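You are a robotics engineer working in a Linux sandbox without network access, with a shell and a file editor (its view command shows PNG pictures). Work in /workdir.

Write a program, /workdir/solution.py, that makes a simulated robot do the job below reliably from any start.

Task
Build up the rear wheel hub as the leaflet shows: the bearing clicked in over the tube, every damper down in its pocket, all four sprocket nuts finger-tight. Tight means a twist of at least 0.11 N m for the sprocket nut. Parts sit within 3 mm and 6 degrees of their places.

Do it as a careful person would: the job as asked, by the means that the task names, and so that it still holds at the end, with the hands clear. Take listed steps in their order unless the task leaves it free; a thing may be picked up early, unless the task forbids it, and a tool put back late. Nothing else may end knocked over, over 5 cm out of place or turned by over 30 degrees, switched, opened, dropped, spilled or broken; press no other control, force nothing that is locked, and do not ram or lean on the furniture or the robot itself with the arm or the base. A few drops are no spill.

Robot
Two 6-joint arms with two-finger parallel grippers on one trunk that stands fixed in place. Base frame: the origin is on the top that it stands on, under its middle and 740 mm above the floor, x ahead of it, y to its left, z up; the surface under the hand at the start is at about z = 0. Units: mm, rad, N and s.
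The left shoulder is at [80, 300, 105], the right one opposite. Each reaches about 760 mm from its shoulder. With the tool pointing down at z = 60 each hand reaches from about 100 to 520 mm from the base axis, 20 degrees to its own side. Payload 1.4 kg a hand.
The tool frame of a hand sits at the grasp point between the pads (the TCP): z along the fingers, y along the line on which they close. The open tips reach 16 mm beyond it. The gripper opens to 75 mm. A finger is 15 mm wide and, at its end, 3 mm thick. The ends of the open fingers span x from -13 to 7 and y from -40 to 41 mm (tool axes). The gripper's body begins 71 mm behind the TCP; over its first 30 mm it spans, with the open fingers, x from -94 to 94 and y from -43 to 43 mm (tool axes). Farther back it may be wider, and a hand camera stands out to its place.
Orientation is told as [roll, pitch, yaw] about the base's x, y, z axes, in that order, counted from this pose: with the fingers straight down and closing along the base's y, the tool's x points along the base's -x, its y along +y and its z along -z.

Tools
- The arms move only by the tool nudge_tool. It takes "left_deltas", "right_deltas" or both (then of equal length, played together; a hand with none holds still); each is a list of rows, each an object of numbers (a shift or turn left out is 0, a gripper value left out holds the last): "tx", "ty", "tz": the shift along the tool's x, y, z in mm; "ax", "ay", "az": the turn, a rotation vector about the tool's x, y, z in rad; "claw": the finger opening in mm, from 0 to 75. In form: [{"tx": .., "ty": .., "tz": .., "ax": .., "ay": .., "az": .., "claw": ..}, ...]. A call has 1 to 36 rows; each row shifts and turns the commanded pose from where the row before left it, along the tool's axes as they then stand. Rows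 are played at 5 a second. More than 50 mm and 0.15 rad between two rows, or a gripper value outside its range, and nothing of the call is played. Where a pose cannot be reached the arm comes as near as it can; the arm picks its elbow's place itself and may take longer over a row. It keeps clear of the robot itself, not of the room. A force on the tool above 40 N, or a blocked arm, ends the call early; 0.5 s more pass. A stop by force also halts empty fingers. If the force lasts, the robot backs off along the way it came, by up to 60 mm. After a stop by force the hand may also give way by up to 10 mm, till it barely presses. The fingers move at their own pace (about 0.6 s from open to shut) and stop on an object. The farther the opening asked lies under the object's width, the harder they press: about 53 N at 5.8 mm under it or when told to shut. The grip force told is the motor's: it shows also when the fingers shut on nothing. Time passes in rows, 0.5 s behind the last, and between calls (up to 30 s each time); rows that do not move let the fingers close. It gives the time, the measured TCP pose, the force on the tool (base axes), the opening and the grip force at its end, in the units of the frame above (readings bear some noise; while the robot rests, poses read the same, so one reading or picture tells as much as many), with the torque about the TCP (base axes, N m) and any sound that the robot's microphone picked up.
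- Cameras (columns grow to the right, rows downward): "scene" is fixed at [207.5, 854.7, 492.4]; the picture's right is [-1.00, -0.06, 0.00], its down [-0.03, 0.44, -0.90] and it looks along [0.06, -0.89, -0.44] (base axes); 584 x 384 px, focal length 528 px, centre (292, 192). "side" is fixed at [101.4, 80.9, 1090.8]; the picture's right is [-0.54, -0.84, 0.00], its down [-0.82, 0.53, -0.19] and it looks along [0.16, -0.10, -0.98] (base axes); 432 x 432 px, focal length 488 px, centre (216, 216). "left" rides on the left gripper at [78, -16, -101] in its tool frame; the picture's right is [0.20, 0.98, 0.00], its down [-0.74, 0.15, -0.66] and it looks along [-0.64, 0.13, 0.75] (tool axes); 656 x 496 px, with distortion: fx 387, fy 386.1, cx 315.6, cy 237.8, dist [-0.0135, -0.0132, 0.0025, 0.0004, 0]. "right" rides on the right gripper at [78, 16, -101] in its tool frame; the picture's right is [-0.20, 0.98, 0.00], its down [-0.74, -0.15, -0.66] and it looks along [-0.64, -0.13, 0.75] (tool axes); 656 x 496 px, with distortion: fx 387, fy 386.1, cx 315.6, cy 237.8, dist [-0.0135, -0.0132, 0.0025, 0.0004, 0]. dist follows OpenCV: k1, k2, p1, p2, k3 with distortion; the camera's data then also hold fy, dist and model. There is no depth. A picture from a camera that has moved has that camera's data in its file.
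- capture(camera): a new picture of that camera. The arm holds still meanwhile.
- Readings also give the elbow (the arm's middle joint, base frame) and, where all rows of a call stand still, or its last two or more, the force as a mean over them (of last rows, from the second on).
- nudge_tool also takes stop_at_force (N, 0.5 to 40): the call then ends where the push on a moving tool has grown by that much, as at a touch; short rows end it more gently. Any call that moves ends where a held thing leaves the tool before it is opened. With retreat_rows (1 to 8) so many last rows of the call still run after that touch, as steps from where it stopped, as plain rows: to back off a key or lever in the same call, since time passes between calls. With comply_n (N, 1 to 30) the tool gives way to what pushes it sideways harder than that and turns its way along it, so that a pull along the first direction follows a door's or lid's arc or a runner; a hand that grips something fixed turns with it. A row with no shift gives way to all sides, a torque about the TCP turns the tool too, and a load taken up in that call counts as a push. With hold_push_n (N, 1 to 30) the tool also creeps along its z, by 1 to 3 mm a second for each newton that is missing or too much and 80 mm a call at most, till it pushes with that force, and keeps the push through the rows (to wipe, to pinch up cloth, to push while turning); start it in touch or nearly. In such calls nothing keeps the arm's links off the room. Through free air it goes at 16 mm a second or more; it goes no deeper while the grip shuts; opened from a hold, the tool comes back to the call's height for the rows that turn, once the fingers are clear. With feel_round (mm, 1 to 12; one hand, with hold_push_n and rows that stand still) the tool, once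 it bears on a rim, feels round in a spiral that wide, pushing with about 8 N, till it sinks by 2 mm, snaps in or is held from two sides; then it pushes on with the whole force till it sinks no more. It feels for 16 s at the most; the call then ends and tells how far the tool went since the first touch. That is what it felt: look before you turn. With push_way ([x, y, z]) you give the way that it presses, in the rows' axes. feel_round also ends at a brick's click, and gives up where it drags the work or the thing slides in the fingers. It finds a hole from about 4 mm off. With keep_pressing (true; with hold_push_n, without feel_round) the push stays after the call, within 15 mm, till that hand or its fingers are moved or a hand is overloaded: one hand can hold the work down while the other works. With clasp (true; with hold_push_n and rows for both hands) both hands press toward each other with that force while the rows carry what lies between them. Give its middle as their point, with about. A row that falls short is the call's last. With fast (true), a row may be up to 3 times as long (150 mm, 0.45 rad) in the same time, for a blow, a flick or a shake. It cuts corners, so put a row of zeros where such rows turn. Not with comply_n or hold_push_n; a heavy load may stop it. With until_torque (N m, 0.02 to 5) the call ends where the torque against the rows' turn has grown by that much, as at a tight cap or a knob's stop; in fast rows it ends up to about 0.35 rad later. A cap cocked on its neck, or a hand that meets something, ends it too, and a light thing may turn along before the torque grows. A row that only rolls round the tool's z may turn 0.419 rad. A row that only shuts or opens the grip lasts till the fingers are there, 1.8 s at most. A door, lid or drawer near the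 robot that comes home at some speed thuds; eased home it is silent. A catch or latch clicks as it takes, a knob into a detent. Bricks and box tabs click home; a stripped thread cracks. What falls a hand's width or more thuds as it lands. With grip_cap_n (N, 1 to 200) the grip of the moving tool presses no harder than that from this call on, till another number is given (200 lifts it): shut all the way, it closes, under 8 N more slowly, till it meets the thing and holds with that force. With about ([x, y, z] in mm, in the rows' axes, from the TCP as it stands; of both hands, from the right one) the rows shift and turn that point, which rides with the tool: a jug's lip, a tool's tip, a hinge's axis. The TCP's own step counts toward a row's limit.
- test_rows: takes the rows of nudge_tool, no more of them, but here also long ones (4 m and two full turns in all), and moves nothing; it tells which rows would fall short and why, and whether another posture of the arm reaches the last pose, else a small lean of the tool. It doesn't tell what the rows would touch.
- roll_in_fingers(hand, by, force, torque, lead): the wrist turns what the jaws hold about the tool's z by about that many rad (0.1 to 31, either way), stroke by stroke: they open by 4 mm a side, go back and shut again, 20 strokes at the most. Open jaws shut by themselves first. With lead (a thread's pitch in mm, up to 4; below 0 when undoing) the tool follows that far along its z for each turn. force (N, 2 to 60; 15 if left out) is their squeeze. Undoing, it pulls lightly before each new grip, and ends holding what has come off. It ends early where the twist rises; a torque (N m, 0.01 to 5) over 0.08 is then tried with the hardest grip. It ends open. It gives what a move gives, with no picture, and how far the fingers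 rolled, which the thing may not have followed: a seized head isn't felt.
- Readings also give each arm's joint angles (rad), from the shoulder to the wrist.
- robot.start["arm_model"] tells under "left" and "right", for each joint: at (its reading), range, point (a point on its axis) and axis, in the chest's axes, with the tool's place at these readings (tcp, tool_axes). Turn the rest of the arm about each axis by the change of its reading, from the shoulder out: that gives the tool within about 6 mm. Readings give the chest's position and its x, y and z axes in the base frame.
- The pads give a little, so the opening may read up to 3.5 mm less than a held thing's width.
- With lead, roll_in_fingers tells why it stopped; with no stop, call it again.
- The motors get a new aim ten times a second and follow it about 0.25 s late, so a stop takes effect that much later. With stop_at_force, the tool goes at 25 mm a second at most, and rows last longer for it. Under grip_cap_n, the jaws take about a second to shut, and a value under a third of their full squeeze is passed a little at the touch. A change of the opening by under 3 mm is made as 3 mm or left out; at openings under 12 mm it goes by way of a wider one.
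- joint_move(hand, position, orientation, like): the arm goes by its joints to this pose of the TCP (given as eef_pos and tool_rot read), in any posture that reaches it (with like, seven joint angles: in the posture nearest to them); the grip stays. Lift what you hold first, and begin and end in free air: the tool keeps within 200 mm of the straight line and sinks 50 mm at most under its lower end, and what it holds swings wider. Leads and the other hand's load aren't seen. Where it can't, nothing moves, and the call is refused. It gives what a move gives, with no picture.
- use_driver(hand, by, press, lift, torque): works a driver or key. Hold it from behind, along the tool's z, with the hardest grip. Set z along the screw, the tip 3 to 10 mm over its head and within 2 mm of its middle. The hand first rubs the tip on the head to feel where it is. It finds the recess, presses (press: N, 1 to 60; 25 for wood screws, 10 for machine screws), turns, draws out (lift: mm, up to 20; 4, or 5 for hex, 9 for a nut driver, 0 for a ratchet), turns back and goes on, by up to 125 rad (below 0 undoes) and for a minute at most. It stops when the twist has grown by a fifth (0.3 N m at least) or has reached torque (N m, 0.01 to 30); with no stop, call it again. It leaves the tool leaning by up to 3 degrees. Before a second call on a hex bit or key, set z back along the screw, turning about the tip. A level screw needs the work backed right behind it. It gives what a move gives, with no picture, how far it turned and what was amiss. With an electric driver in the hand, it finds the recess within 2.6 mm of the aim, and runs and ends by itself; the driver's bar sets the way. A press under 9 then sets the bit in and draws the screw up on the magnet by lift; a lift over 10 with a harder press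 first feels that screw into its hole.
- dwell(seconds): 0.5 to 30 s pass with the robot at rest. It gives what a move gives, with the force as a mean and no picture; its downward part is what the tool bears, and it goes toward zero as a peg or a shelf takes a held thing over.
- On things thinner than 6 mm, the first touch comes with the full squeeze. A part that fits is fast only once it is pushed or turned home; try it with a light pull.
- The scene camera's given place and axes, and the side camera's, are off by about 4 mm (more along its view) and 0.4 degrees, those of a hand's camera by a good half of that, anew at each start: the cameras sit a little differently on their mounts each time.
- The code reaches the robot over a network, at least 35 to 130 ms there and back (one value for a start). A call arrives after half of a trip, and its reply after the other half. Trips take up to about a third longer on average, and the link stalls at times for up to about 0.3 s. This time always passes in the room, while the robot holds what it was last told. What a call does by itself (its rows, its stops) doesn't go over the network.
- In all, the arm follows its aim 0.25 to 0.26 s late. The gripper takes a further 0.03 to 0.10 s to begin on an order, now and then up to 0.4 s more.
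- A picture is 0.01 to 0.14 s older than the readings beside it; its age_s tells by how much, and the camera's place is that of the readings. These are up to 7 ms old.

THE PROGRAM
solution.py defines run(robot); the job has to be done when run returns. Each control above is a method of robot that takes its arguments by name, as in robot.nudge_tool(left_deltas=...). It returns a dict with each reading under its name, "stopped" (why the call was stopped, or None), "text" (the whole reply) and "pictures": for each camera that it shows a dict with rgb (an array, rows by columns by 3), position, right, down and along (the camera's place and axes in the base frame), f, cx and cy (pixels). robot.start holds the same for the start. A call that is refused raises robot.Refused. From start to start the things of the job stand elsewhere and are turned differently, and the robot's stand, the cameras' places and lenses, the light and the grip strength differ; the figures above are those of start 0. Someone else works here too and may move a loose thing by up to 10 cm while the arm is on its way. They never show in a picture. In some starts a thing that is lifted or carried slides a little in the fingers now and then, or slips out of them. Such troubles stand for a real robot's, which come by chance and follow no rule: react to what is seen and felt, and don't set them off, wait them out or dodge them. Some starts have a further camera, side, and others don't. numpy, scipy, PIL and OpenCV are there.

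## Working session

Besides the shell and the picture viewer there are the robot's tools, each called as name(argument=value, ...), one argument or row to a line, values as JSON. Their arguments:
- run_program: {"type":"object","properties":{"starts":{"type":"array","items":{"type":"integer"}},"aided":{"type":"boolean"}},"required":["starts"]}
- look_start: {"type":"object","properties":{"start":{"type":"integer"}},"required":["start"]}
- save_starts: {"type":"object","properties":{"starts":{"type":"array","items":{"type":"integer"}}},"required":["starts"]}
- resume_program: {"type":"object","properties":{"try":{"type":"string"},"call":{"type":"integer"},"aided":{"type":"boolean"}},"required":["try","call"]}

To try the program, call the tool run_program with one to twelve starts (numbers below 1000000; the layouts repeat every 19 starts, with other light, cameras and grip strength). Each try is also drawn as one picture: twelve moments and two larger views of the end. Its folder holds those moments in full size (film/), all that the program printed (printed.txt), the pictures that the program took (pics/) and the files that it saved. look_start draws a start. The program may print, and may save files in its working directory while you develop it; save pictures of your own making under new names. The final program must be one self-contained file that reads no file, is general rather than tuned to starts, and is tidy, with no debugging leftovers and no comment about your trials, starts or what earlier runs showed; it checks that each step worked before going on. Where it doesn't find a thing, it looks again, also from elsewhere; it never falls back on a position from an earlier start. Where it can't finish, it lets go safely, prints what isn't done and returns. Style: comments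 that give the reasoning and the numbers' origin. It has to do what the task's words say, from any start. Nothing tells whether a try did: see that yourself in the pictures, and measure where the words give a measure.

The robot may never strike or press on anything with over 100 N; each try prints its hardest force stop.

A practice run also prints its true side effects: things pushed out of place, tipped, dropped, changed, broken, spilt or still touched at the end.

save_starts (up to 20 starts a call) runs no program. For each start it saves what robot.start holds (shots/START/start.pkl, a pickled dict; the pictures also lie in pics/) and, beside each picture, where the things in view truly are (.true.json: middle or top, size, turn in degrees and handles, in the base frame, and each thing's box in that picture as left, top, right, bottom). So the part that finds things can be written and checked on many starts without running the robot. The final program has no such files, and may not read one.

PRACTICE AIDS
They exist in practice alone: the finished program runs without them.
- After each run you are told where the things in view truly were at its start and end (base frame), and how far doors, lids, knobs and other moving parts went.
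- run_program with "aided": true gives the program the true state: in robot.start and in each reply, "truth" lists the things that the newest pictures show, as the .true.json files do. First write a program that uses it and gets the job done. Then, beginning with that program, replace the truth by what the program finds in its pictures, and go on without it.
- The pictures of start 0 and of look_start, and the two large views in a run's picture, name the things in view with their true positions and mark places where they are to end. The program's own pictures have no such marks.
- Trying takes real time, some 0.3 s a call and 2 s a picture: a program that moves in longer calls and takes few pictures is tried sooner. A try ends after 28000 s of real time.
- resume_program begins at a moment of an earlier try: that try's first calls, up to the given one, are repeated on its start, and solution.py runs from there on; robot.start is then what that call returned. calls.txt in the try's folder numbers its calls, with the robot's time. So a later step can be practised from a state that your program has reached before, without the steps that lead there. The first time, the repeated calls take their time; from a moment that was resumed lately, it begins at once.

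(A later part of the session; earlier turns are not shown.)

run_program(
  starts=[217,223,213,215,219,227,220,214,225,221],
)

```text
start 217: the program ran to its end; ended at 981 s after 654 calls; force stops 0; side effects: none; picture: runs/044_start217/film.png
truly, at the start (base frame, mm): long distance tube middle [137.0, -184.0, 22.0], turned 159.0 degrees; black rubber damper middle [316.0, -225.0, 22.0], turned 2.0 degrees; black rubber damper middle [428.0, -89.0, 22.0], turned -22.0 degrees; black rubber damper middle [415.0, -374.0, 22.0], turned 29.0 degrees; black rubber damper middle [234.0, -415.0, 21.0], turned 3.0 degrees; sprocket carrier middle [230.0, 120.0, 33.0], turned -90.0 degrees; gold sprocket middle [342.0, 232.0, 29.0], turned -90.0 degrees; short black axle collar middle [142.0, -328.0, 12.0], turned 116.0 degrees; orange wheel bearing middle [221.0, -172.0, 18.0], turned 138.0 degrees; sprocket nut middle [353.0, 119.0, 19.0], turned -137.0 degrees; sprocket nut middle [386.0, 16.0, 19.0], turned 94.0 degrees; sprocket nut middle [133.0, -64.0, 7.0], turned 45.0 degrees; sprocket nut middle [287.0, -386.0, 19.0], turned 4.0 degrees; orange shop t-shirt middle [358.0, 533.0, 44.0], its own corners (two of the hem, then the upper outer ends) [[350.0, 627.0, 3.0], [376.0, 523.0, 2.0], [229.0, 614.0, 12.0], [417.0, 602.0, 1.0]], the middle of its top edge [326.0, 423.0, 5.0], 12% lying open; rear wheel hub middle [265.0, -40.0, 49.0], turned -90.0 degrees; hub parts board middle [300.0, -40.0, 13.0], turned -90.0 degrees
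truly, at the end (base frame, mm): long distance tube middle [266.0, -40.0, 48.0], turned -35.0 degrees; black rubber damper middle [265.0, -79.0, 72.0], turned -91.0 degrees; black rubber damper middle [305.0, -40.0, 72.0], turned -1.0 degrees; black rubber damper middle [227.0, -39.0, 72.0], turned 179.0 degrees; black rubber damper middle [267.0, -1.0, 72.0], turned 89.0 degrees; sprocket carrier middle [267.0, -39.0, 89.0], turned -92.0 degrees; gold sprocket middle [267.0, -39.0, 94.0], turned -91.0 degrees; short black axle collar middle [266.0, -40.0, 103.0], turned -170.0 degrees; orange wheel bearing middle [266.0, -40.0, 76.0], turned 151.0 degrees; sprocket nut middle [236.0, -7.0, 103.0], turned -91.0 degrees; sprocket nut middle [299.0, -8.0, 103.0], turned 4.0 degrees; sprocket nut middle [298.0, -72.0, 103.0], turned 70.0 degrees; sprocket nut middle [234.0, -70.0, 103.0], turned 144.0 degrees; orange shop t-shirt middle [358.0, 533.0, 44.0], its own corners (two of the hem, then the upper outer ends) [[350.0, 627.0, 3.0], [376.0, 523.0, 2.0], [229.0, 614.0, 12.0], [417.0, 602.0, 1.0]], the middle of its top edge [326.0, 423.0, 5.0], 12% lying open; rear wheel hub middle [266.0, -40.0, 49.0], turned -90.0 degrees; hub parts board middle [300.0, -40.0, 13.0], turned -90.0 degrees

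start 223: the program ran to its end; ended at 911 s after 624 calls; force stops 0; side effects: none; picture: runs/044_start223/film.png
truly, at the start (base frame, mm): long distance tube middle [182.0, -61.0, 22.0], turned 26.0 degrees; black rubber damper middle [388.0, -122.0, 22.0], turned 38.0 degrees; black rubber damper middle [291.0, -301.0, 22.0], turned -171.0 degrees; black rubber damper middle [449.0, -274.0, 22.0], turned 114.0 degrees; sprocket carrier middle [280.0, 220.0, 33.0], turned -90.0 degrees; gold sprocket middle [392.0, 332.0, 29.0], turned -90.0 degrees; short black axle collar middle [224.0, -215.0, 24.0], turned -21.0 degrees; orange wheel bearing middle [201.0, -163.0, 13.0], turned -42.0 degrees; sprocket nut middle [477.0, 121.0, 19.0], turned -34.0 degrees; sprocket nut middle [473.0, -128.0, 19.0], turned -76.0 degrees; sprocket nut middle [255.0, -60.0, 19.0], turned 9.0 degrees; sprocket nut middle [337.0, -307.0, 19.0], turned -85.0 degrees; rear wheel hub middle [315.0, 60.0, 49.0], turned -90.0 degrees; hub parts board middle [350.0, 60.0, 13.0], turned -90.0 degrees; hub leaflet middle [616.0, 62.0, 133.0], turned -89.0 degrees; orange shop t-shirt middle [408.0, 633.0, 44.0], its own corners (two of the hem, then the upper outer ends) [[400.0, 727.0, 3.0], [426.0, 623.0, 2.0], [279.0, 714.0, 12.0], [467.0, 702.0, 1.0]], the middle of its top edge [376.0, 523.0, 5.0], 12% lying open
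truly, at the end (base frame, mm): long distance tube middle [316.0, 60.0, 48.0], turned 40.0 degrees; black rubber damper middle [355.0, 59.0, 72.0], turned -2.0 degrees; black rubber damper middle [314.0, 21.0, 72.0], turned -91.0 degrees; black rubber damper middle [276.0, 62.0, 72.0], turned 179.0 degrees; sprocket carrier middle [315.0, 61.0, 89.0], turned -93.0 degrees; gold sprocket middle [315.0, 61.0, 94.0], turned 178.0 degrees; short black axle collar middle [315.0, 61.0, 103.0], turned -85.0 degrees; orange wheel bearing middle [315.0, 61.0, 76.0], turned 123.0 degrees; sprocket nut middle [348.0, 91.0, 103.0], turned 18.0 degrees; sprocket nut middle [345.0, 28.0, 103.0], turned -24.0 degrees; sprocket nut middle [285.0, 94.0, 103.0], turned 177.0 degrees; sprocket nut middle [282.0, 30.0, 103.0], turned 53.0 degrees; rear wheel hub middle [315.0, 61.0, 49.0], turned -91.0 degrees; orange shop t-shirt middle [408.0, 633.0, 44.0], its own corners (two of the hem, then the upper outer ends) [[400.0, 727.0, 3.0], [426.0, 623.0, 2.0], [279.0, 714.0, 12.0], [467.0, 702.0, 1.0]], the middle of its top edge [376.0, 523.0, 5.0], 12% lying open; hub parts board middle [350.0, 60.0, 13.0], turned -90.0 degrees

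start 213: the program ran to its end; ended at 1058 s after 685 calls; force stops 0; side effects: none; picture: runs/044_start213/film.png
truly, at the start (base frame, mm): long distance tube middle [179.0, -45.0, 9.0], turned 90.0 degrees; black rubber damper middle [451.0, -82.0, 22.0], turned -175.0 degrees; black rubber damper middle [444.0, -199.0, 22.0], turned -81.0 degrees; black rubber damper middle [478.0, -393.0, 22.0], turned 82.0 degrees; black rubber damper middle [444.0, -476.0, 16.0], turned -105.0 degrees; sprocket carrier middle [280.0, 70.0, 33.0], turned -90.0 degrees; gold sprocket middle [392.0, 182.0, 29.0], turned -90.0 degrees; short black axle collar middle [234.0, -347.0, 24.0], turned 61.0 degrees; orange wheel bearing middle [109.0, -122.0, 6.0], turned -48.0 degrees; sprocket nut middle [507.0, 32.0, 7.0], turned 178.0 degrees; sprocket nut middle [418.0, 14.0, 19.0], turned -159.0 degrees; sprocket nut middle [197.0, -205.0, 7.0], turned 68.0 degrees; sprocket nut middle [286.0, -386.0, 19.0], turned 149.0 degrees; orange shop t-shirt middle [408.0, 483.0, 44.0], its own corners (two of the hem, then the upper outer ends) [[400.0, 577.0, 3.0], [426.0, 473.0, 2.0], [279.0, 564.0, 12.0], [467.0, 552.0, 1.0]], the middle of its top edge [376.0, 373.0, 5.0], 12% lying open; rear wheel hub middle [315.0, -90.0, 49.0], turned -90.0 degrees; hub parts board middle [350.0, -90.0, 13.0], turned -90.0 degrees
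truly, at the end (base frame, mm): long distance tube middle [316.0, -90.0, 48.0], turned -147.0 degrees; black rubber damper middle [276.0, -88.0, 72.0], turned 179.0 degrees; black rubber damper middle [315.0, -129.0, 72.0], turned -91.0 degrees; black rubber damper middle [316.0, -51.0, 72.0], turned 89.0 degrees; black rubber damper middle [354.0, -89.0, 72.0], turned -1.0 degrees; sprocket carrier middle [316.0, -88.0, 89.0], turned 178.0 degrees; gold sprocket middle [316.0, -89.0, 94.0], turned -92.0 degrees; short black axle collar middle [316.0, -89.0, 103.0], turned 135.0 degrees; orange wheel bearing middle [315.0, -89.0, 76.0], turned -154.0 degrees; sprocket nut middle [347.0, -121.0, 103.0], turned 63.0 degrees; sprocket nut middle [349.0, -58.0, 103.0], turned -136.0 degrees; sprocket nut middle [285.0, -56.0, 103.0], turned 172.0 degrees; sprocket nut middle [283.0, -119.0, 103.0], turned -49.0 degrees; orange shop t-shirt middle [408.0, 483.0, 44.0], its own corners (two of the hem, then the upper outer ends) [[400.0, 577.0, 3.0], [426.0, 473.0, 2.0], [279.0, 564.0, 12.0], [467.0, 552.0, 1.0]], the middle of its top edge [376.0, 373.0, 5.0], 12% lying open; rear wheel hub middle [315.0, -89.0, 49.0], turned -91.0 degrees; hub parts board middle [350.0, -90.0, 13.0], turned -90.0 degrees

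start 215: the program ran to its end; ended at 1010 s after 680 calls; force stops 0; side effects: none; picture: runs/044_start215/film.png
truly, at the start (base frame, mm): long distance tube middle [175.0, -115.0, 22.0], turned 116.0 degrees; black rubber damper middle [426.0, -86.0, 22.0], turned 96.0 degrees; black rubber damper middle [300.0, -101.0, 22.0], turned 162.0 degrees; black rubber damper middle [412.0, -202.0, 22.0], turned -90.0 degrees; black rubber damper middle [415.0, -291.0, 22.0], turned -44.0 degrees; sprocket carrier middle [280.0, 220.0, 33.0], turned -90.0 degrees; gold sprocket middle [392.0, 332.0, 29.0], turned -90.0 degrees; short black axle collar middle [197.0, -256.0, 12.0], turned 27.0 degrees; orange wheel bearing middle [224.0, -163.0, 18.0], turned -161.0 degrees; sprocket nut middle [499.0, -14.0, 8.0], turned -12.0 degrees; sprocket nut middle [428.0, 172.0, 19.0], turned -175.0 degrees; sprocket nut middle [169.0, 20.0, 7.0], turned -124.0 degrees; sprocket nut middle [504.0, -184.0, 7.0], turned -61.0 degrees; rear wheel hub middle [315.0, 60.0, 49.0], turned -90.0 degrees; hub parts board middle [350.0, 60.0, 13.0], turned -90.0 degrees; hub leaflet middle [627.0, 71.0, 133.0], turned -89.0 degrees
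truly, at the end (base frame, mm): long distance tube middle [316.0, 60.0, 48.0], turned 127.0 degrees; black rubber damper middle [277.0, 61.0, 72.0], turned 179.0 degrees; black rubber damper middle [315.0, 21.0, 72.0], turned -92.0 degrees; black rubber damper middle [317.0, 99.0, 72.0], turned 89.0 degrees; black rubber damper middle [355.0, 59.0, 72.0], turned 0.0 degrees; sprocket carrier middle [316.0, 60.0, 89.0], turned 178.0 degrees; gold sprocket middle [317.0, 60.0, 94.0], turned 178.0 degrees; short black axle collar middle [316.0, 61.0, 103.0], turned 38.0 degrees; orange wheel bearing middle [316.0, 60.0, 76.0], turned -88.0 degrees; sprocket nut middle [347.0, 27.0, 103.0], turned -174.0 degrees; sprocket nut middle [349.0, 91.0, 103.0], turned -117.0 degrees; sprocket nut middle [286.0, 93.0, 103.0], turned -47.0 degrees; sprocket nut middle [283.0, 30.0, 103.0], turned 58.0 degrees; rear wheel hub middle [316.0, 60.0, 49.0], turned -90.0 degrees; orange shop t-shirt middle [408.0, 633.0, 44.0], its own corners (two of the hem, then the upper outer ends) [[400.0, 727.0, 3.0], [426.0, 623.0, 2.0], [279.0, 714.0, 12.0], [467.0, 702.0, 1.0]], the middle of its top edge [376.0, 523.0, 5.0], 12% lying open; hub parts board middle [350.0, 60.0, 13.0], turned -90.0 degrees

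start 219: the program ran to its end; ended at 1053 s after 688 calls; force stops 1, the hardest at 40 N; side effects: none; picture: runs/044_start219/film.png
truly, at the start (base frame, mm): long distance tube middle [183.0, 35.0, 22.0], turned 89.0 degrees; black rubber damper middle [495.0, 107.0, 17.0], turned -4.0 degrees; black rubber damper middle [310.0, -54.0, 22.0], turned 114.0 degrees; black rubber damper middle [283.0, -222.0, 19.0], turned 177.0 degrees; black rubber damper middle [404.0, -232.0, 10.0], turned 65.0 degrees; sprocket carrier middle [280.0, 320.0, 33.0], turned -90.0 degrees; gold sprocket middle [392.0, 432.0, 29.0], turned -90.0 degrees; short black axle collar middle [257.0, -139.0, 24.0], turned 69.0 degrees; orange wheel bearing middle [198.0, -41.0, 12.0], turned 1.0 degrees; sprocket nut middle [506.0, 208.0, 8.0], turned -3.0 degrees; sprocket nut middle [378.0, 27.0, 19.0], turned -14.0 degrees; sprocket nut middle [140.0, 76.0, 7.0], turned -170.0 degrees; sprocket nut middle [204.0, -209.0, 8.0], turned 75.0 degrees; rear wheel hub middle [315.0, 160.0, 49.0], turned -90.0 degrees; hub parts board middle [350.0, 160.0, 13.0], turned -90.0 degrees; hub leaflet middle [623.0, 179.0, 133.0], turned -90.0 degrees
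truly, at the end (base frame, mm): long distance tube middle [316.0, 160.0, 48.0], turned 90.0 degrees; black rubber damper middle [354.0, 160.0, 72.0], turned -2.0 degrees; black rubber damper middle [317.0, 199.0, 72.0], turned 89.0 degrees; black rubber damper middle [315.0, 121.0, 72.0], turned -92.0 degrees; sprocket carrier middle [316.0, 161.0, 89.0], turned -92.0 degrees; gold sprocket middle [316.0, 160.0, 94.0], turned 178.0 degrees; short black axle collar middle [316.0, 161.0, 103.0], turned 113.0 degrees; orange wheel bearing middle [315.0, 160.0, 76.0], turned -38.0 degrees; sprocket nut middle [346.0, 128.0, 103.0], turned 116.0 degrees; sprocket nut middle [285.0, 194.0, 103.0], turned -178.0 degrees; sprocket nut middle [283.0, 130.0, 103.0], turned -70.0 degrees; sprocket nut middle [349.0, 191.0, 103.0], turned -104.0 degrees; rear wheel hub middle [315.0, 160.0, 49.0], turned -90.0 degrees; hub parts board middle [350.0, 160.0, 13.0], turned -90.0 degrees

start 227: the program ran to its end; ended at 1249 s after 784 calls; force stops 0; side effects: none; picture: runs/044_start227/film.png
truly, at the start (base frame, mm): long distance tube middle [179.0, 89.0, 22.0], turned -57.0 degrees; black rubber damper middle [498.0, 6.0, 19.0], turned -19.0 degrees; black rubber damper middle [373.0, -153.0, 22.0], turned -163.0 degrees; black rubber damper middle [270.0, -319.0, 18.0], turned 113.0 degrees; black rubber damper middle [475.0, -202.0, 22.0], turned -57.0 degrees; sprocket carrier middle [280.0, 220.0, 33.0], turned -90.0 degrees; gold sprocket middle [392.0, 332.0, 29.0], turned -90.0 degrees; short black axle collar middle [186.0, -231.0, 11.0], turned 90.0 degrees; orange wheel bearing middle [143.0, -27.0, 6.0], turned 71.0 degrees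; sprocket nut middle [460.0, -94.0, 19.0], turned -4.0 degrees; sprocket nut middle [381.0, -82.0, 19.0], turned -72.0 degrees; sprocket nut middle [231.0, -146.0, 19.0], turned -27.0 degrees; sprocket nut middle [442.0, -332.0, 7.0], turned 88.0 degrees; rear wheel hub middle [315.0, 60.0, 49.0], turned -90.0 degrees; hub parts board middle [350.0, 60.0, 13.0], turned -90.0 degrees; hub leaflet middle [625.0, 60.0, 133.0], turned -90.0 degrees
truly, at the end (base frame, mm): long distance tube middle [315.0, 60.0, 48.0], turned -30.0 degrees; black rubber damper middle [317.0, 99.0, 72.0], turned 89.0 degrees; black rubber damper middle [315.0, 20.0, 72.0], turned -92.0 degrees; black rubber damper middle [276.0, 61.0, 72.0], turned 179.0 degrees; black rubber damper middle [355.0, 59.0, 72.0], turned -1.0 degrees; sprocket carrier middle [316.0, 60.0, 89.0], turned -92.0 degrees; gold sprocket middle [316.0, 60.0, 94.0], turned 178.0 degrees; short black axle collar middle [315.0, 60.0, 103.0], turned -178.0 degrees; orange wheel bearing middle [315.0, 60.0, 76.0], turned 131.0 degrees; sprocket nut middle [346.0, 27.0, 103.0], turned 26.0 degrees; sprocket nut middle [349.0, 91.0, 103.0], turned 14.0 degrees; sprocket nut middle [285.0, 93.0, 103.0], turned 85.0 degrees; sprocket nut middle [283.0, 29.0, 103.0], turned -146.0 degrees; rear wheel hub middle [315.0, 60.0, 49.0], turned -90.0 degrees; orange shop t-shirt middle [408.0, 633.0, 44.0], its own corners (two of the hem, then the upper outer ends) [[400.0, 727.0, 3.0], [426.0, 623.0, 2.0], [279.0, 714.0, 12.0], [467.0, 702.0, 1.0]], the middle of its top edge [376.0, 523.0, 5.0], 12% lying open; hub parts board middle [350.0, 60.0, 13.0], turned -90.0 degrees

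start 220: the program ran to its end; ended at 1022 s after 641 calls; force stops 0; side effects: none; picture: runs/044_start220/film.png
truly, at the start (base frame, mm): long distance tube middle [150.0, -120.0, 22.0], turned -130.0 degrees; black rubber damper middle [448.0, 32.0, 22.0], turned -72.0 degrees; black rubber damper middle [463.0, -119.0, 22.0], turned -129.0 degrees; black rubber damper middle [499.0, -248.0, 17.0], turned 25.0 degrees; black rubber damper middle [389.0, -303.0, 22.0], turned 14.0 degrees; sprocket carrier middle [280.0, 220.0, 33.0], turned -90.0 degrees; gold sprocket middle [392.0, 332.0, 29.0], turned -90.0 degrees; short black axle collar middle [233.0, -279.0, 24.0], turned -116.0 degrees; orange wheel bearing middle [101.0, 24.0, 6.0], turned -102.0 degrees; sprocket nut middle [479.0, -58.0, 19.0], turned 86.0 degrees; sprocket nut middle [330.0, -37.0, 19.0], turned 176.0 degrees; sprocket nut middle [123.0, -73.0, 7.0], turned 179.0 degrees; sprocket nut middle [289.0, -269.0, 19.0], turned -4.0 degrees; rear wheel hub middle [315.0, 60.0, 49.0], turned -90.0 degrees; hub parts board middle [350.0, 60.0, 13.0], turned -90.0 degrees; hub leaflet middle [625.0, 60.0, 133.0], turned -90.0 degrees
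truly, at the end (base frame, mm): long distance tube middle [316.0, 59.0, 48.0], turned -88.0 degrees; black rubber damper middle [276.0, 60.0, 72.0], turned 179.0 degrees; black rubber damper middle [316.0, 98.0, 72.0], turned 90.0 degrees; black rubber damper middle [315.0, 20.0, 72.0], turned -91.0 degrees; sprocket carrier middle [316.0, 60.0, 89.0], turned 178.0 degrees; gold sprocket middle [315.0, 59.0, 94.0], turned 178.0 degrees; short black axle collar middle [315.0, 59.0, 103.0], turned -28.0 degrees; orange wheel bearing middle [315.0, 59.0, 76.0], turned 92.0 degrees; sprocket nut middle [346.0, 27.0, 103.0], turned 145.0 degrees; sprocket nut middle [348.0, 90.0, 103.0], turned -7.0 degrees; sprocket nut middle [285.0, 93.0, 103.0], turned -131.0 degrees; sprocket nut middle [283.0, 29.0, 103.0], turned 114.0 degrees; rear wheel hub middle [315.0, 59.0, 49.0], turned -90.0 degrees; orange shop t-shirt middle [408.0, 633.0, 44.0], its own corners (two of the hem, then the upper outer ends) [[400.0, 727.0, 3.0], [426.0, 623.0, 2.0], [279.0, 714.0, 12.0], [467.0, 702.0, 1.0]], the middle of its top edge [376.0, 523.0, 5.0], 12% lying open; hub parts board middle [350.0, 60.0, 13.0], turned -90.0 degrees

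start 214: the program ran to its end; ended at 975 s after 630 calls; force stops 0; side effects: none; picture: runs/044_start214/film.png
truly, at the start (base frame, mm): long distance tube middle [178.0, -86.0, 22.0], turned -45.0 degrees; black rubber damper middle [463.0, 129.0, 22.0], turned -34.0 degrees; black rubber damper middle [495.0, -188.0, 17.0], turned -6.0 degrees; black rubber damper middle [283.0, -247.0, 22.0], turned 160.0 degrees; black rubber damper middle [375.0, -375.0, 17.0], turned 112.0 degrees; sprocket carrier middle [280.0, 170.0, 33.0], turned -90.0 degrees; gold sprocket middle [392.0, 282.0, 29.0], turned -90.0 degrees; short black axle collar middle [152.0, -260.0, 12.0], turned -69.0 degrees; orange wheel bearing middle [119.0, -36.0, 6.0], turned -120.0 degrees; sprocket nut middle [293.0, -93.0, 19.0], turned 42.0 degrees; sprocket nut middle [460.0, 50.0, 19.0], turned -12.0 degrees; sprocket nut middle [153.0, 16.0, 7.0], turned -100.0 degrees; sprocket nut middle [484.0, -334.0, 19.0], turned -142.0 degrees; orange shop t-shirt middle [408.0, 583.0, 44.0], its own corners (two of the hem, then the upper outer ends) [[400.0, 677.0, 3.0], [426.0, 573.0, 2.0], [279.0, 664.0, 12.0], [467.0, 652.0, 1.0]], the middle of its top edge [376.0, 473.0, 5.0], 12% lying open; rear wheel hub middle [315.0, 10.0, 49.0], turned -90.0 degrees; hub parts board middle [350.0, 10.0, 13.0], turned -90.0 degrees
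truly, at the end (base frame, mm): long distance tube middle [315.0, 11.0, 48.0], turned -61.0 degrees; black rubber damper middle [316.0, 50.0, 72.0], turned 90.0 degrees; black rubber damper middle [276.0, 12.0, 72.0], turned 179.0 degrees; black rubber damper middle [314.0, -29.0, 72.0], turned -91.0 degrees; sprocket carrier middle [315.0, 11.0, 89.0], turned 178.0 degrees; gold sprocket middle [315.0, 11.0, 94.0], turned -92.0 degrees; short black axle collar middle [315.0, 11.0, 103.0], turned 123.0 degrees; orange wheel bearing middle [315.0, 11.0, 76.0], turned -32.0 degrees; sprocket nut middle [346.0, -22.0, 103.0], turned -139.0 degrees; sprocket nut middle [348.0, 42.0, 103.0], turned 86.0 degrees; sprocket nut middle [284.0, 44.0, 103.0], turned -90.0 degrees; sprocket nut middle [282.0, -20.0, 103.0], turned 19.0 degrees; orange shop t-shirt middle [408.0, 583.0, 44.0], its own corners (two of the hem, then the upper outer ends) [[400.0, 677.0, 3.0], [426.0, 573.0, 2.0], [279.0, 664.0, 12.0], [467.0, 652.0, 1.0]], the middle of its top edge [376.0, 473.0, 5.0], 12% lying open; rear wheel hub middle [315.0, 11.0, 49.0], turned -90.0 degrees; hub parts board middle [350.0, 10.0, 13.0], turned -90.0 degrees

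start 225: the program ran to its end; ended at 929 s after 624 calls; force stops 0; side effects: none; picture: runs/044_start225/film.png
truly, at the start (base frame, mm): long distance tube middle [127.0, -103.0, 9.0], turned 91.0 degrees; black rubber damper middle [392.0, -5.0, 22.0], turned 134.0 degrees; black rubber damper middle [259.0, -246.0, 22.0], turned 175.0 degrees; black rubber damper middle [249.0, -426.0, 16.0], turned -114.0 degrees; black rubber damper middle [439.0, -432.0, 10.0], turned 109.0 degrees; sprocket carrier middle [230.0, 120.0, 33.0], turned -90.0 degrees; gold sprocket middle [342.0, 232.0, 29.0], turned -90.0 degrees; short black axle collar middle [227.0, -318.0, 24.0], turned 169.0 degrees; orange wheel bearing middle [89.0, -64.0, 6.0], turned 94.0 degrees; sprocket nut middle [384.0, 84.0, 19.0], turned -7.0 degrees; sprocket nut middle [384.0, -117.0, 19.0], turned -101.0 degrees; sprocket nut middle [120.0, 7.0, 7.0], turned 161.0 degrees; sprocket nut middle [454.0, -285.0, 7.0], turned -91.0 degrees; orange shop t-shirt middle [358.0, 533.0, 44.0], its own corners (two of the hem, then the upper outer ends) [[350.0, 627.0, 3.0], [376.0, 523.0, 2.0], [229.0, 614.0, 12.0], [417.0, 602.0, 1.0]], the middle of its top edge [326.0, 423.0, 5.0], 12% lying open; rear wheel hub middle [265.0, -40.0, 49.0], turned -90.0 degrees; hub parts board middle [300.0, -40.0, 13.0], turned -90.0 degrees
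truly, at the end (base frame, mm): long distance tube middle [267.0, -40.0, 48.0], turned 20.0 degrees; black rubber damper middle [268.0, -1.0, 72.0], turned 89.0 degrees; black rubber damper middle [228.0, -38.0, 72.0], turned 179.0 degrees; black rubber damper middle [306.0, -40.0, 72.0], turned -1.0 degrees; black rubber damper middle [267.0, -79.0, 72.0], turned -91.0 degrees; sprocket carrier middle [268.0, -39.0, 89.0], turned -92.0 degrees; gold sprocket middle [268.0, -39.0, 94.0], turned -91.0 degrees; short black axle collar middle [267.0, -39.0, 103.0], turned -87.0 degrees; orange wheel bearing middle [267.0, -40.0, 76.0], turned 64.0 degrees; sprocket nut middle [300.0, -8.0, 103.0], turned 1.0 degrees; sprocket nut middle [298.0, -72.0, 103.0], turned 74.0 degrees; sprocket nut middle [235.0, -70.0, 103.0], turned -162.0 degrees; sprocket nut middle [237.0, -6.0, 103.0], turned 90.0 degrees; orange shop t-shirt middle [358.0, 533.0, 44.0], its own corners (two of the hem, then the upper outer ends) [[350.0, 627.0, 3.0], [376.0, 523.0, 2.0], [229.0, 614.0, 12.0], [417.0, 602.0, 1.0]], the middle of its top edge [326.0, 423.0, 5.0], 12% lying open; rear wheel hub middle [267.0, -40.0, 49.0], turned -90.0 degrees; hub parts board middle [301.0, -40.0, 13.0], turned -90.0 degrees

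start 221: the program ran to its end; ended at 2098 s after 1358 calls; force stops 1, the hardest at 40 N; side effects: none; picture: runs/044_start221/film.png
truly, at the start (base frame, mm): long distance tube middle [152.0, -115.0, 22.0], turned -136.0 degrees; black rubber damper middle [317.0, -168.0, 22.0], turned -14.0 degrees; black rubber damper middle [460.0, 46.0, 22.0], turned -80.0 degrees; black rubber damper middle [469.0, -240.0, 22.0], turned 174.0 degrees; black rubber damper middle [383.0, -287.0, 22.0], turned 79.0 degrees; sprocket carrier middle [280.0, 220.0, 33.0], turned -90.0 degrees; gold sprocket middle [392.0, 332.0, 29.0], turned -90.0 degrees; short black axle collar middle [244.0, -273.0, 24.0], turned 79.0 degrees; orange wheel bearing middle [199.0, -140.0, 12.0], turned -90.0 degrees; sprocket nut middle [474.0, -59.0, 19.0], turned 161.0 degrees; sprocket nut middle [462.0, 148.0, 19.0], turned 62.0 degrees; sprocket nut middle [198.0, 30.0, 7.0], turned -113.0 degrees; sprocket nut middle [499.0, -330.0, 7.0], turned 105.0 degrees; rear wheel hub middle [315.0, 60.0, 49.0], turned -90.0 degrees; hub parts board middle [350.0, 60.0, 13.0], turned -90.0 degrees; hub leaflet middle [620.0, 44.0, 133.0], turned -91.0 degrees
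truly, at the end (base frame, mm): long distance tube middle [321.0, 75.0, 48.0], turned -91.0 degrees; black rubber damper middle [358.0, 84.0, 72.0], turned 13.0 degrees; black rubber damper middle [282.0, 65.0, 72.0], turned -167.0 degrees; black rubber damper middle [312.0, 113.0, 72.0], turned 103.0 degrees; black rubber damper middle [330.0, 37.0, 72.0], turned -76.0 degrees; sprocket carrier middle [389.0, -49.0, 34.0], turned -141.0 degrees; gold sprocket middle [389.0, -50.0, 39.0], turned 129.0 degrees; short black axle collar middle [244.0, -273.0, 24.0], turned 79.0 degrees; orange wheel bearing middle [320.0, 75.0, 76.0], turned -75.0 degrees; sprocket nut middle [344.0, -44.0, 49.0], turned 170.0 degrees; sprocket nut middle [394.0, -5.0, 50.0], turned 1.0 degrees; sprocket nut middle [149.0, 0.0, 7.0], turned -77.0 degrees; sprocket nut middle [346.0, -420.0, 7.0], turned -38.0 degrees; rear wheel hub middle [320.0, 75.0, 49.0], turned -77.0 degrees; hub parts board middle [350.0, 60.0, 13.0], turned -90.0 degrees; orange shop t-shirt middle [408.0, 633.0, 44.0], its own corners (two of the hem, then the upper outer ends) [[400.0, 727.0, 3.0], [426.0, 623.0, 2.0], [279.0, 714.0, 12.0], [467.0, 702.0, 1.0]], the middle of its top edge [376.0, 523.0, 5.0], 12% lying open
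stopped: the nut won't get into its place. Not done: nut, nut, collar.
```

```bash
cd /workdir; grep -a "TROUBLE" runs/044_start*/log.txt | cut -c1-170; cat lg.sh
```

```text
runs/044_start213/log.txt:[107 519s] TROUBLE stopped in row 5 (right hand): the held thing left the tool; the commanded pose is now the measured one
runs/044_start213/log.txt:[538 2159s] TROUBLE stopped in row 21 (left hand): the held thing left the tool; the commanded pose is now the measured one
runs/044_start215/log.txt:[285 745s] TROUBLE row 1 steps farther than a row can; nothing moved
runs/044_start215/log.txt:[620 2383s] TROUBLE the collar isn't where it was
runs/044_start215/log.txt:[627 2397s] TROUBLE the collar lies awkwardly
runs/044_start217/log.txt:[575 2256s] TROUBLE the collar doesn't show in the fingers
runs/044_start217/log.txt:[598 2378s] TROUBLE the collar has tipped in the fingers
runs/044_start217/log.txt:[606 2410s] TROUBLE row 1 steps farther than a row can; nothing moved
runs/044_start219/log.txt:[86 409s] TROUBLE the bearing is stuck short of its place
runs/044_start219/log.txt:[94 418s] TROUBLE the fingers didn't close on the bearing as they should
runs/044_start219/log.txt:[452 1491s] TROUBLE the nut lies otherwise than it seemed
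runs/044_start219/log.txt:[562 1977s] TROUBLE stopped in row 5 (right hand): the force on the tool passed its limit at 40 N (the readings are from after the stop); the co
runs/044_start220/log.txt:[205 651s] TROUBLE the damper lies otherwise than it seemed
runs/044_start221/log.txt:[420 1319s] TROUBLE stopped in row 2 (right hand): the force on the tool passed its limit at 40 N (the readings are from after the stop); the co
runs/044_start221/log.txt:[493 1662s] TROUBLE the wheel isn't where it was
runs/044_start221/log.txt:[589 1951s] TROUBLE the wheel isn't where it was
runs/044_start221/log.txt:[665 2114s] TROUBLE the wheel isn't where it was
runs/044_start221/log.txt:[842 2500s] TROUBLE the wheel isn't where it was
runs/044_start221/log.txt:[918 2750s] TROUBLE the wheel isn't where it was
runs/044_start221/log.txt:[993 3041s] TROUBLE the wheel isn't where it was
runs/044_start221/log.txt:[1086 3390s] TROUBLE the wheel isn't where it was
runs/044_start221/log.txt:[1162 3668s] TROUBLE the wheel isn't where it was
runs/044_start221/log.txt:[1237 3947s] TROUBLE the wheel isn't where it was
runs/044_start221/log.txt:[1348 4290s] TROUBLE the wheel isn't where it was
runs/044_start225/log.txt:[177 592s] TROUBLE the damper lies otherwise than it seemed
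runs/044_start225/log.txt:[183 604s] TROUBLE the damper lies otherwise than it seemed
runs/044_start227/log.txt:[209 666s] TROUBLE the damper isn't where it was
runs/044_start227/log.txt:[269 810s] TROUBLE the damper lies otherwise than it seemed
runs/044_start227/log.txt:[273 821s] TROUBLE the damper lies otherwise than it seemed
runs/044_start227/log.txt:[277 833s] TROUBLE the damper lies otherwise than it seemed
runs/044_start227/log.txt:[281 846s] TROUBLE the damper lies otherwise than it seemed
runs/044_start227/log.txt:[285 858s] TROUBLE the damper lies otherwise than it seemed
runs/044_start227/log.txt:[289 869s] TROUBLE the damper lies otherwise than it seemed
runs/044_start227/log.txt:[293 880s] TROUBLE the damper isn't where it was
runs/044_start227/log.txt:[300 900s] TROUBLE the damper isn't where it was
runs/044_start227/log.txt:[314 936s] TROUBLE the damper lies otherwise than it seemed
runs/044_start227/log.txt:[318 950s] TROUBLE the damper lies otherwise than it seemed
runs/044_start227/log.txt:[340 999s] TROUBLE the damper isn't where it was
#!/bin/bash
# lg.sh RUN from to [exclude-regex]: log lines by call number
awk -v a=$2 -v b=$3 '{n=substr($1,2)+0} n>=a && n<=b' /workdir/runs/$1/log.txt | grep -v "nudge_tool stops so far: [0-9]*, the hardest at [0-9]* N$" | grep -v "${4:-XXXX}" | sed 's/  */ /g' | cut -c1-${W:-190}
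```

View /workdir/runs/044_start221/film.png

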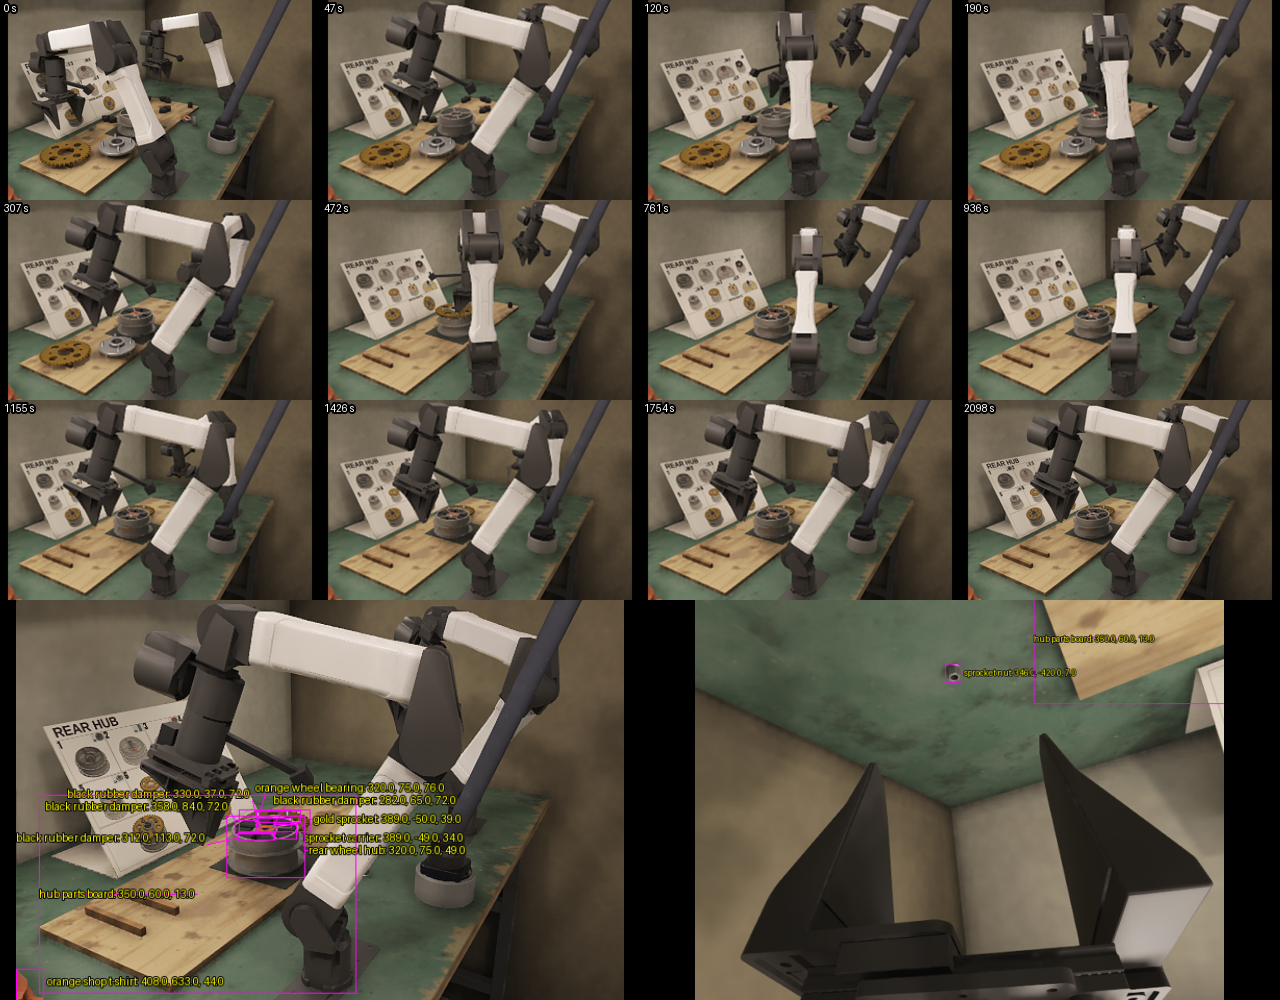

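```bash
cd /workdir && W=230 ./lg.sh 044_start221 375 500 "at \[\|test_rows"
```

```text
[375 1084s] took nut 13.9 [ 0.05 0.05 0.02 -0.37 -0.86 0.52]
[377 1088s] held nut 0.59 55 0.78 [-0.06 0.46 -0.15 -0.99 -0.13 0.17] 13.9
[377 1088s] onward True 5.48 [-32. -32. 48.] 0
[380 1095s] held nut 0.72 49 0.74 [ 0.02 -0.3 1.32 0.41 0.06 0.06] 13.9
[380 1095s] base wheel 0.78 150 [-0.16 -0.01 0.26 -2.15 0.35 1.21]
[382 1099s] held nut 0.78 52 0.76 [ 0.08 -0.36 -0.43 0. -0.04 -0.01] 13.9
[382 1099s] base wheel 0.74 127 [-0.16 0.03 0.38 -2.01 1.5 1.18]
[382 1099s] trim [ 1.36 0.65 -3.92]
[384 1105s] held nut 0.75 49 0.74 [-0.07 -0.06 0.4 -0.02 0.02 -0.03] 13.9
[384 1105s] base wheel 0.76 130 [-0.79 -0.03 -0.31 0.02 -1.31 0.63]
[384 1105s] stands [ 0.86 0.12 -0.12 -0.47 0.92 -5.26] lag 2.95 [1.0, 1.6, 12.1]
[386 1121s] base wheel 0.69 81 [-0.36 -0.18 -0.28 2.61 1.5 0.64]
[388 1127s] pulled 0.76 lag -4.28
[391 1135s] base wheel 0.71 86 [-0.02 -0.09 0.55 0.74 0.5 1.49]
[391 1135s] nut depth 4.95 guess 5.41 0.75 0.8 23.8 0.01
[393 1149s] stroke 123 42 True 13.9 0.05
[394 1150s] base wheel 0.7 122 [-0.02 -0.14 0.3 0.38 -0.41 2.2 ]
[394 1150s] nut depth 5.92 guess 5.53 0.78 0.86 13.9 0.05
[396 1168s] stroke 165 0 True 12.2 0.05
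[397 1169s] base wheel 0.71 122 [-0.03 -0.17 0.09 0.16 -0.34 2.14]
[397 1169s] nut depth 6.52 guess 6.5 0.74 0.84 12.2 0.05
[399 1185s] stroke 168 3 True 12.5 0.08
[400 1187s] base wheel 0.71 126 [-0.05 -0.15 0.08 -0.24 -0.29 2.26]
[400 1187s] nut depth 7.13 guess 7.11 0.71 0.85 12.5 0.08
[402 1206s] stroke 171 0 True 12.5 -0.01
[403 1208s] base wheel 0.71 126 [-0.05 -0.15 0.03 0.62 -0.01 2.27]
[403 1208s] nut depth 7.83 guess 7.73 0.74 0.87 12.5 -0.01
[405 1227s] stroke 171 0 True 12.5 0.01
[406 1228s] base wheel 0.7 124 [-0.05 -0.18 0.05 0.08 0.62 1.99]
[406 1228s] nut depth 8.57 guess 8.43 0.63 0.84 12.5 0.01
[408 1243s] stroke 171 0 True 12.5 0.07
[409 1245s] base wheel 0.72 126 [ 0. -0.13 -0.6 -0.39 0.5 2.22]
[409 1245s] nut depth 8.97 guess 9.17 0.73 0.88 12.5 0.07
[411 1263s] stroke 171 0 True 12.5 0.05
[412 1265s] base wheel 0.71 125 [-0.04 -0.09 0. -0.39 0.03 1.79]
[412 1265s] nut depth 9.6 guess 9.56 0.72 0.87 12.5 0.05
[414 1282s] stroke 171 0 True 12.5 0.03
[415 1284s] base wheel 0.7 123 [-0.02 -0.11 -0.15 0.28 0.14 2.03]
[415 1284s] nut depth 10.11 guess 10.2 0.72 0.85 12.5 0.03
[417 1303s] stroke 171 0 True 12.5 0.0
[418 1305s] base wheel 0.7 123 [-0.01 -0.1 -0.06 0.06 0.1 2.23]
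[418 1305s] nut depth 10.9 guess 10.71 0.7 0.88 12.5 0.0
[420 1319s] > nudge_tool stopped in row 2 (right hand): the force on the tool passed its limit at 40 N (the readings are from after the stop); the commanded pose is now the measured one
[420 1319s] TROUBLE stopped in row 2 (right hand): the force on the tool passed its limit at 40 N (the readings are from after the stop); the commanded pose is now the measured one
[427 1332s] base wheel 0.73 93 [-0.05 0.02 0.1 0.93 -1.98 0.12]
[427 1332s] nut depth 10.01 guess 10.9 0.75 0.84 26.1 -0.05
[432 1337s] base wheel 0.71 77 [-0.02 -0.01 0.06 -0.03 0.21 0.44]
[432 1337s] nut depth 10.13 guess 10.01 0.66 0.78 26.1 -0.02
[434 1358s] stroke 12 228 True 12.2 0.02
[435 1360s] base wheel 0.63 89 [-0.1 -0.04 0.73 1.38 -0.59 1.67]
[435 1360s] nut depth 11.63 guess 10.96 0.8 0.85 12.2 0.02
[437 1419s] > nudge_tool stopped in row 34 (left hand): the torque grew by the amount asked; the commanded pose is now the measured one
[438 1420s] base wheel 0.65 85 [-0.1 -0.04 -0.28 0.95 -0.95 1.36]
[440 1427s] base wheel 0.64 86 [-0.09 -0.06 -1.02 1.08 -0.85 1.69]
[440 1427s] tighten 0.19 free 0.02 along 0.74 11.9
[442 1432s] base wheel 0.67 89 [-0.09 -0.05 -1.23 1.25 -0.57 1.2 ]
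[442 1432s] tighten 0.19 free 0.02 along 0.95 11.9
[444 1439s] base wheel 0.65 90 [-0.09 -0.04 -1.2 1.6 0.17 1.42]
[444 1439s] tighten 0.27 free 0.02 along 0.92 11.9
[445 1441s] base wheel 0.65 89 [-0.09 -0.04 -1.18 1.57 0.11 1.43]
[445 1441s] nut depth 12.37 guess 11.2 0.81 0.87 11.9 0.27
[448 1447s] checkpoint left3
[448 1447s] PLAN nut [ 507. -318. 6.] 0 right lean -20 cost 9.21 True [ 32. -32. 48.]
[453 1457s] board 0.96 25 [-0.59 -5.33 0. ]
[453 1457s] see nut (86, 0.87, True, array([-0.27, 0.04, 2.76, 0.26, 0.63, 0.5 ]), 'z', 0.3118803921293058)
[458 1464s] took nut 15.2 [-0.09 0.15 0.2 -1.19 0.74 0.18]
[460 1469s] held nut 0.65 56 0.72 [ 0.02 2.2 1.92 -0.4 0.06 -0.26] 15.2
[460 1469s] onward True 8.45 [ 32. -32. 48.] 0
[463 1480s] held nut 0.72 65 0.77 [ 0.28 0.48 2.34 -0.16 0.05 0.01] 15.2
[463 1480s] base wheel 0.82 142 [-0.1 0. -0.63 -3.75 -0.64 0.95]
[465 1484s] held nut 0.74 70 0.8 [ 0.4 -0.29 1.92 -0.1 0.11 0.02] 15.2
[465 1484s] base wheel 0.81 86 [-0.09 0.05 0.11 -0.79 0.44 1.06]
[465 1484s] trim [ 1.06 -0.09 1.65]
[467 1490s] held nut 0.75 75 0.83 [ 0.45 0.03 1.3 0.02 0.02 -0.03] 15.2
[467 1490s] base wheel 0.86 91 [-0.76 0.3 0.31 -1.48 -0.09 0.02]
[467 1490s] by ray -1.1
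[467 1490s] stands [ 0.96 -0.52 -1.9 0.77 -1.71 0. ] lag 6.55 [3.1, 0.8, 11.3]
[469 1501s] held nut 0.72 80 0.85 [-0.15 0.65 2.05 0.17 -0.17 0.03] 15.2
[469 1501s] base wheel 0.87 95 [-0.64 0.24 0.31 -0.18 -0.43 0.71]
[469 1501s] stands [-0.28 0.6 -3.73 -0.53 0.16 -4.59] lag 3.83 [2.6, 1.8, 7.0]
[471 1520s] base wheel 0.71 116 [-0.84 0.03 -0.23 1.57 1.91 1.25]
[473 1528s] pulled 4.41 lag -1.9
[475 1552s] held nut 0.6 73 0.75 [-0.4 1.61 -0.43 0.61 0.33 0.28] 15.2
[475 1552s] base wheel 0.84 89 [-0.79 0.32 1.59 1.46 -2.4 0.19]
[475 1552s] by ray -0.71
[475 1552s] stands [-1.78 0.38 -4.62 0.92 -7.97 0. ] lag 7.66 [2.7, 1.0, 12.8]
[477 1566s] held nut 0.58 82 0.78 [-0.66 0.94 -0.05 0.1 0.14 0.18] 15.2
[477 1566s] base wheel 0.84 91 [-0.67 0.35 1.91 -0.07 -0.42 0.12]
[477 1566s] by ray -0.26
[477 1566s] stands [-2.83 0.49 -4.84 0.89 -8.4 -0. ] lag 7.61 [2.1, 0.2, 13.4]
[479 1580s] held nut 0.58 80 0.77 [-0.2 0.2 0.32 -0.02 -0.07 0.09] 15.2
[479 1580s] base wheel 0.86 91 [-0.65 0.42 2.29 -0.73 0.48 -0.23]
[479 1580s] by ray -0.28
[479 1580s] stands [-3.2 0.23 -5.79 0.86 -8.61 0. ] lag 6.97 [0.6, -2.2, 13.5]
[481 1594s] held nut 0.57 84 0.78 [-0.19 -1.16 0.02 -0.28 0.15 0.06] 15.2
[481 1594s] base wheel 0.86 93 [-0.62 0.44 2.19 -1.22 4. -0.14]
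[481 1594s] by ray -0.05
[481 1594s] stands [-3.15 0.98 -5.75 0.61 -8.27 0. ] lag 7.04 [-3.3, -7.8, 11.0]
[483 1606s] held nut 0.57 89 0.81 [-0.34 -1.09 -0.32 -0.24 0.08 0.12] 15.2
[483 1606s] base wheel 0.82 87 [-0.59 0.45 2.26 -1.94 4.64 0.04]
[483 1606s] by ray -0.07
[483 1606s] stands [-3.24 1.46 -5.79 0.32 -7.97 0. ] lag 7.17 [2.3, -5.2, 16.3]
[485 1616s] held nut 0.58 87 0.79 [-0.23 -0.95 -0.3 -0.16 -0.01 0.16] 15.2
[485 1616s] base wheel 0.82 89 [-0.53 0.53 2.24 -2.37 5.47 -0.09]
[485 1616s] by ray 0.05
[485 1616s] stands [-3.65 1.76 -5.53 0.26 -7.61 0. ] lag 7.08 [2.2, -7.7, 17.5]
[487 1627s] held nut 0.58 84 0.77 [-0.34 -1.72 0.57 -0.13 -0.09 0.1 ] 15.2
[487 1627s] base wheel 0.43 46 [ 1.19 -0.67 0.86 -1.5 5.19 0.8 ]
[487 1627s] base wheel 0.84 88 [-0.44 0.6 3.2 -2.25 6.75 -0.15]
[487 1627s] by ray 0.03
[487 1627s] stands [-3.64 1.56 -7.11 0.14 -7.28 0. ] lag 6.8 [3.9, -8.4, 18.6]
[489 1639s] held nut 0.69 84 0.81 [-0.73 -1.55 0.63 -0.12 -0.07 0.12] 15.2
[489 1639s] base wheel 0.28 32 [-0.6 1.17 0.19 0.72 2.44 1.08]
[489 1639s] base wheel 0.82 88 [-0.5 0.61 5.65 -1.3 9.15 0.15]
[489 1639s] by ray -0.15
[489 1639s] stands [-3.79 0.8 -9.99 -0.06 -6.99 -0. ] lag 6.94 [-1.0, -12.2, 13.9]
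[491 1649s] held nut 0.63 69 0.7 [-0.8 -1.23 1.4 0.12 -0.03 0.16] 15.2
[491 1650s] base wheel 0.22 26 [-0.28 -1.04 -1.05 2.09 3.97 -0.48]
[491 1650s] base wheel 0.81 92 [-0.57 0.67 8.65 -0.28 12.3 0.3 ]
[491 1650s] by ray -0.21
[491 1650s] stands [ -4.39 0.52 -13.88 -0.2 -6.97 -0. ] lag 7.06 [3.6, -6.6, 15.8]
[493 1662s] held nut 0.57 72 0.7 [-0.89 -0.62 1.84 -0.07 -0.03 0.14] 15.5
[493 1662s] base wheel 0.22 32 [-0.89 -1.02 -0.66 -0.11 3.58 -0.74]
[493 1662s] base wheel 0.22 35 [-1.78 -0.15 -3.4 -7.78 6.79 1.54]
[493 1662s] TROUBLE the wheel isn't where it was
[500 1691s] seek ['wheel'] left [304. 200. 265.] []
```

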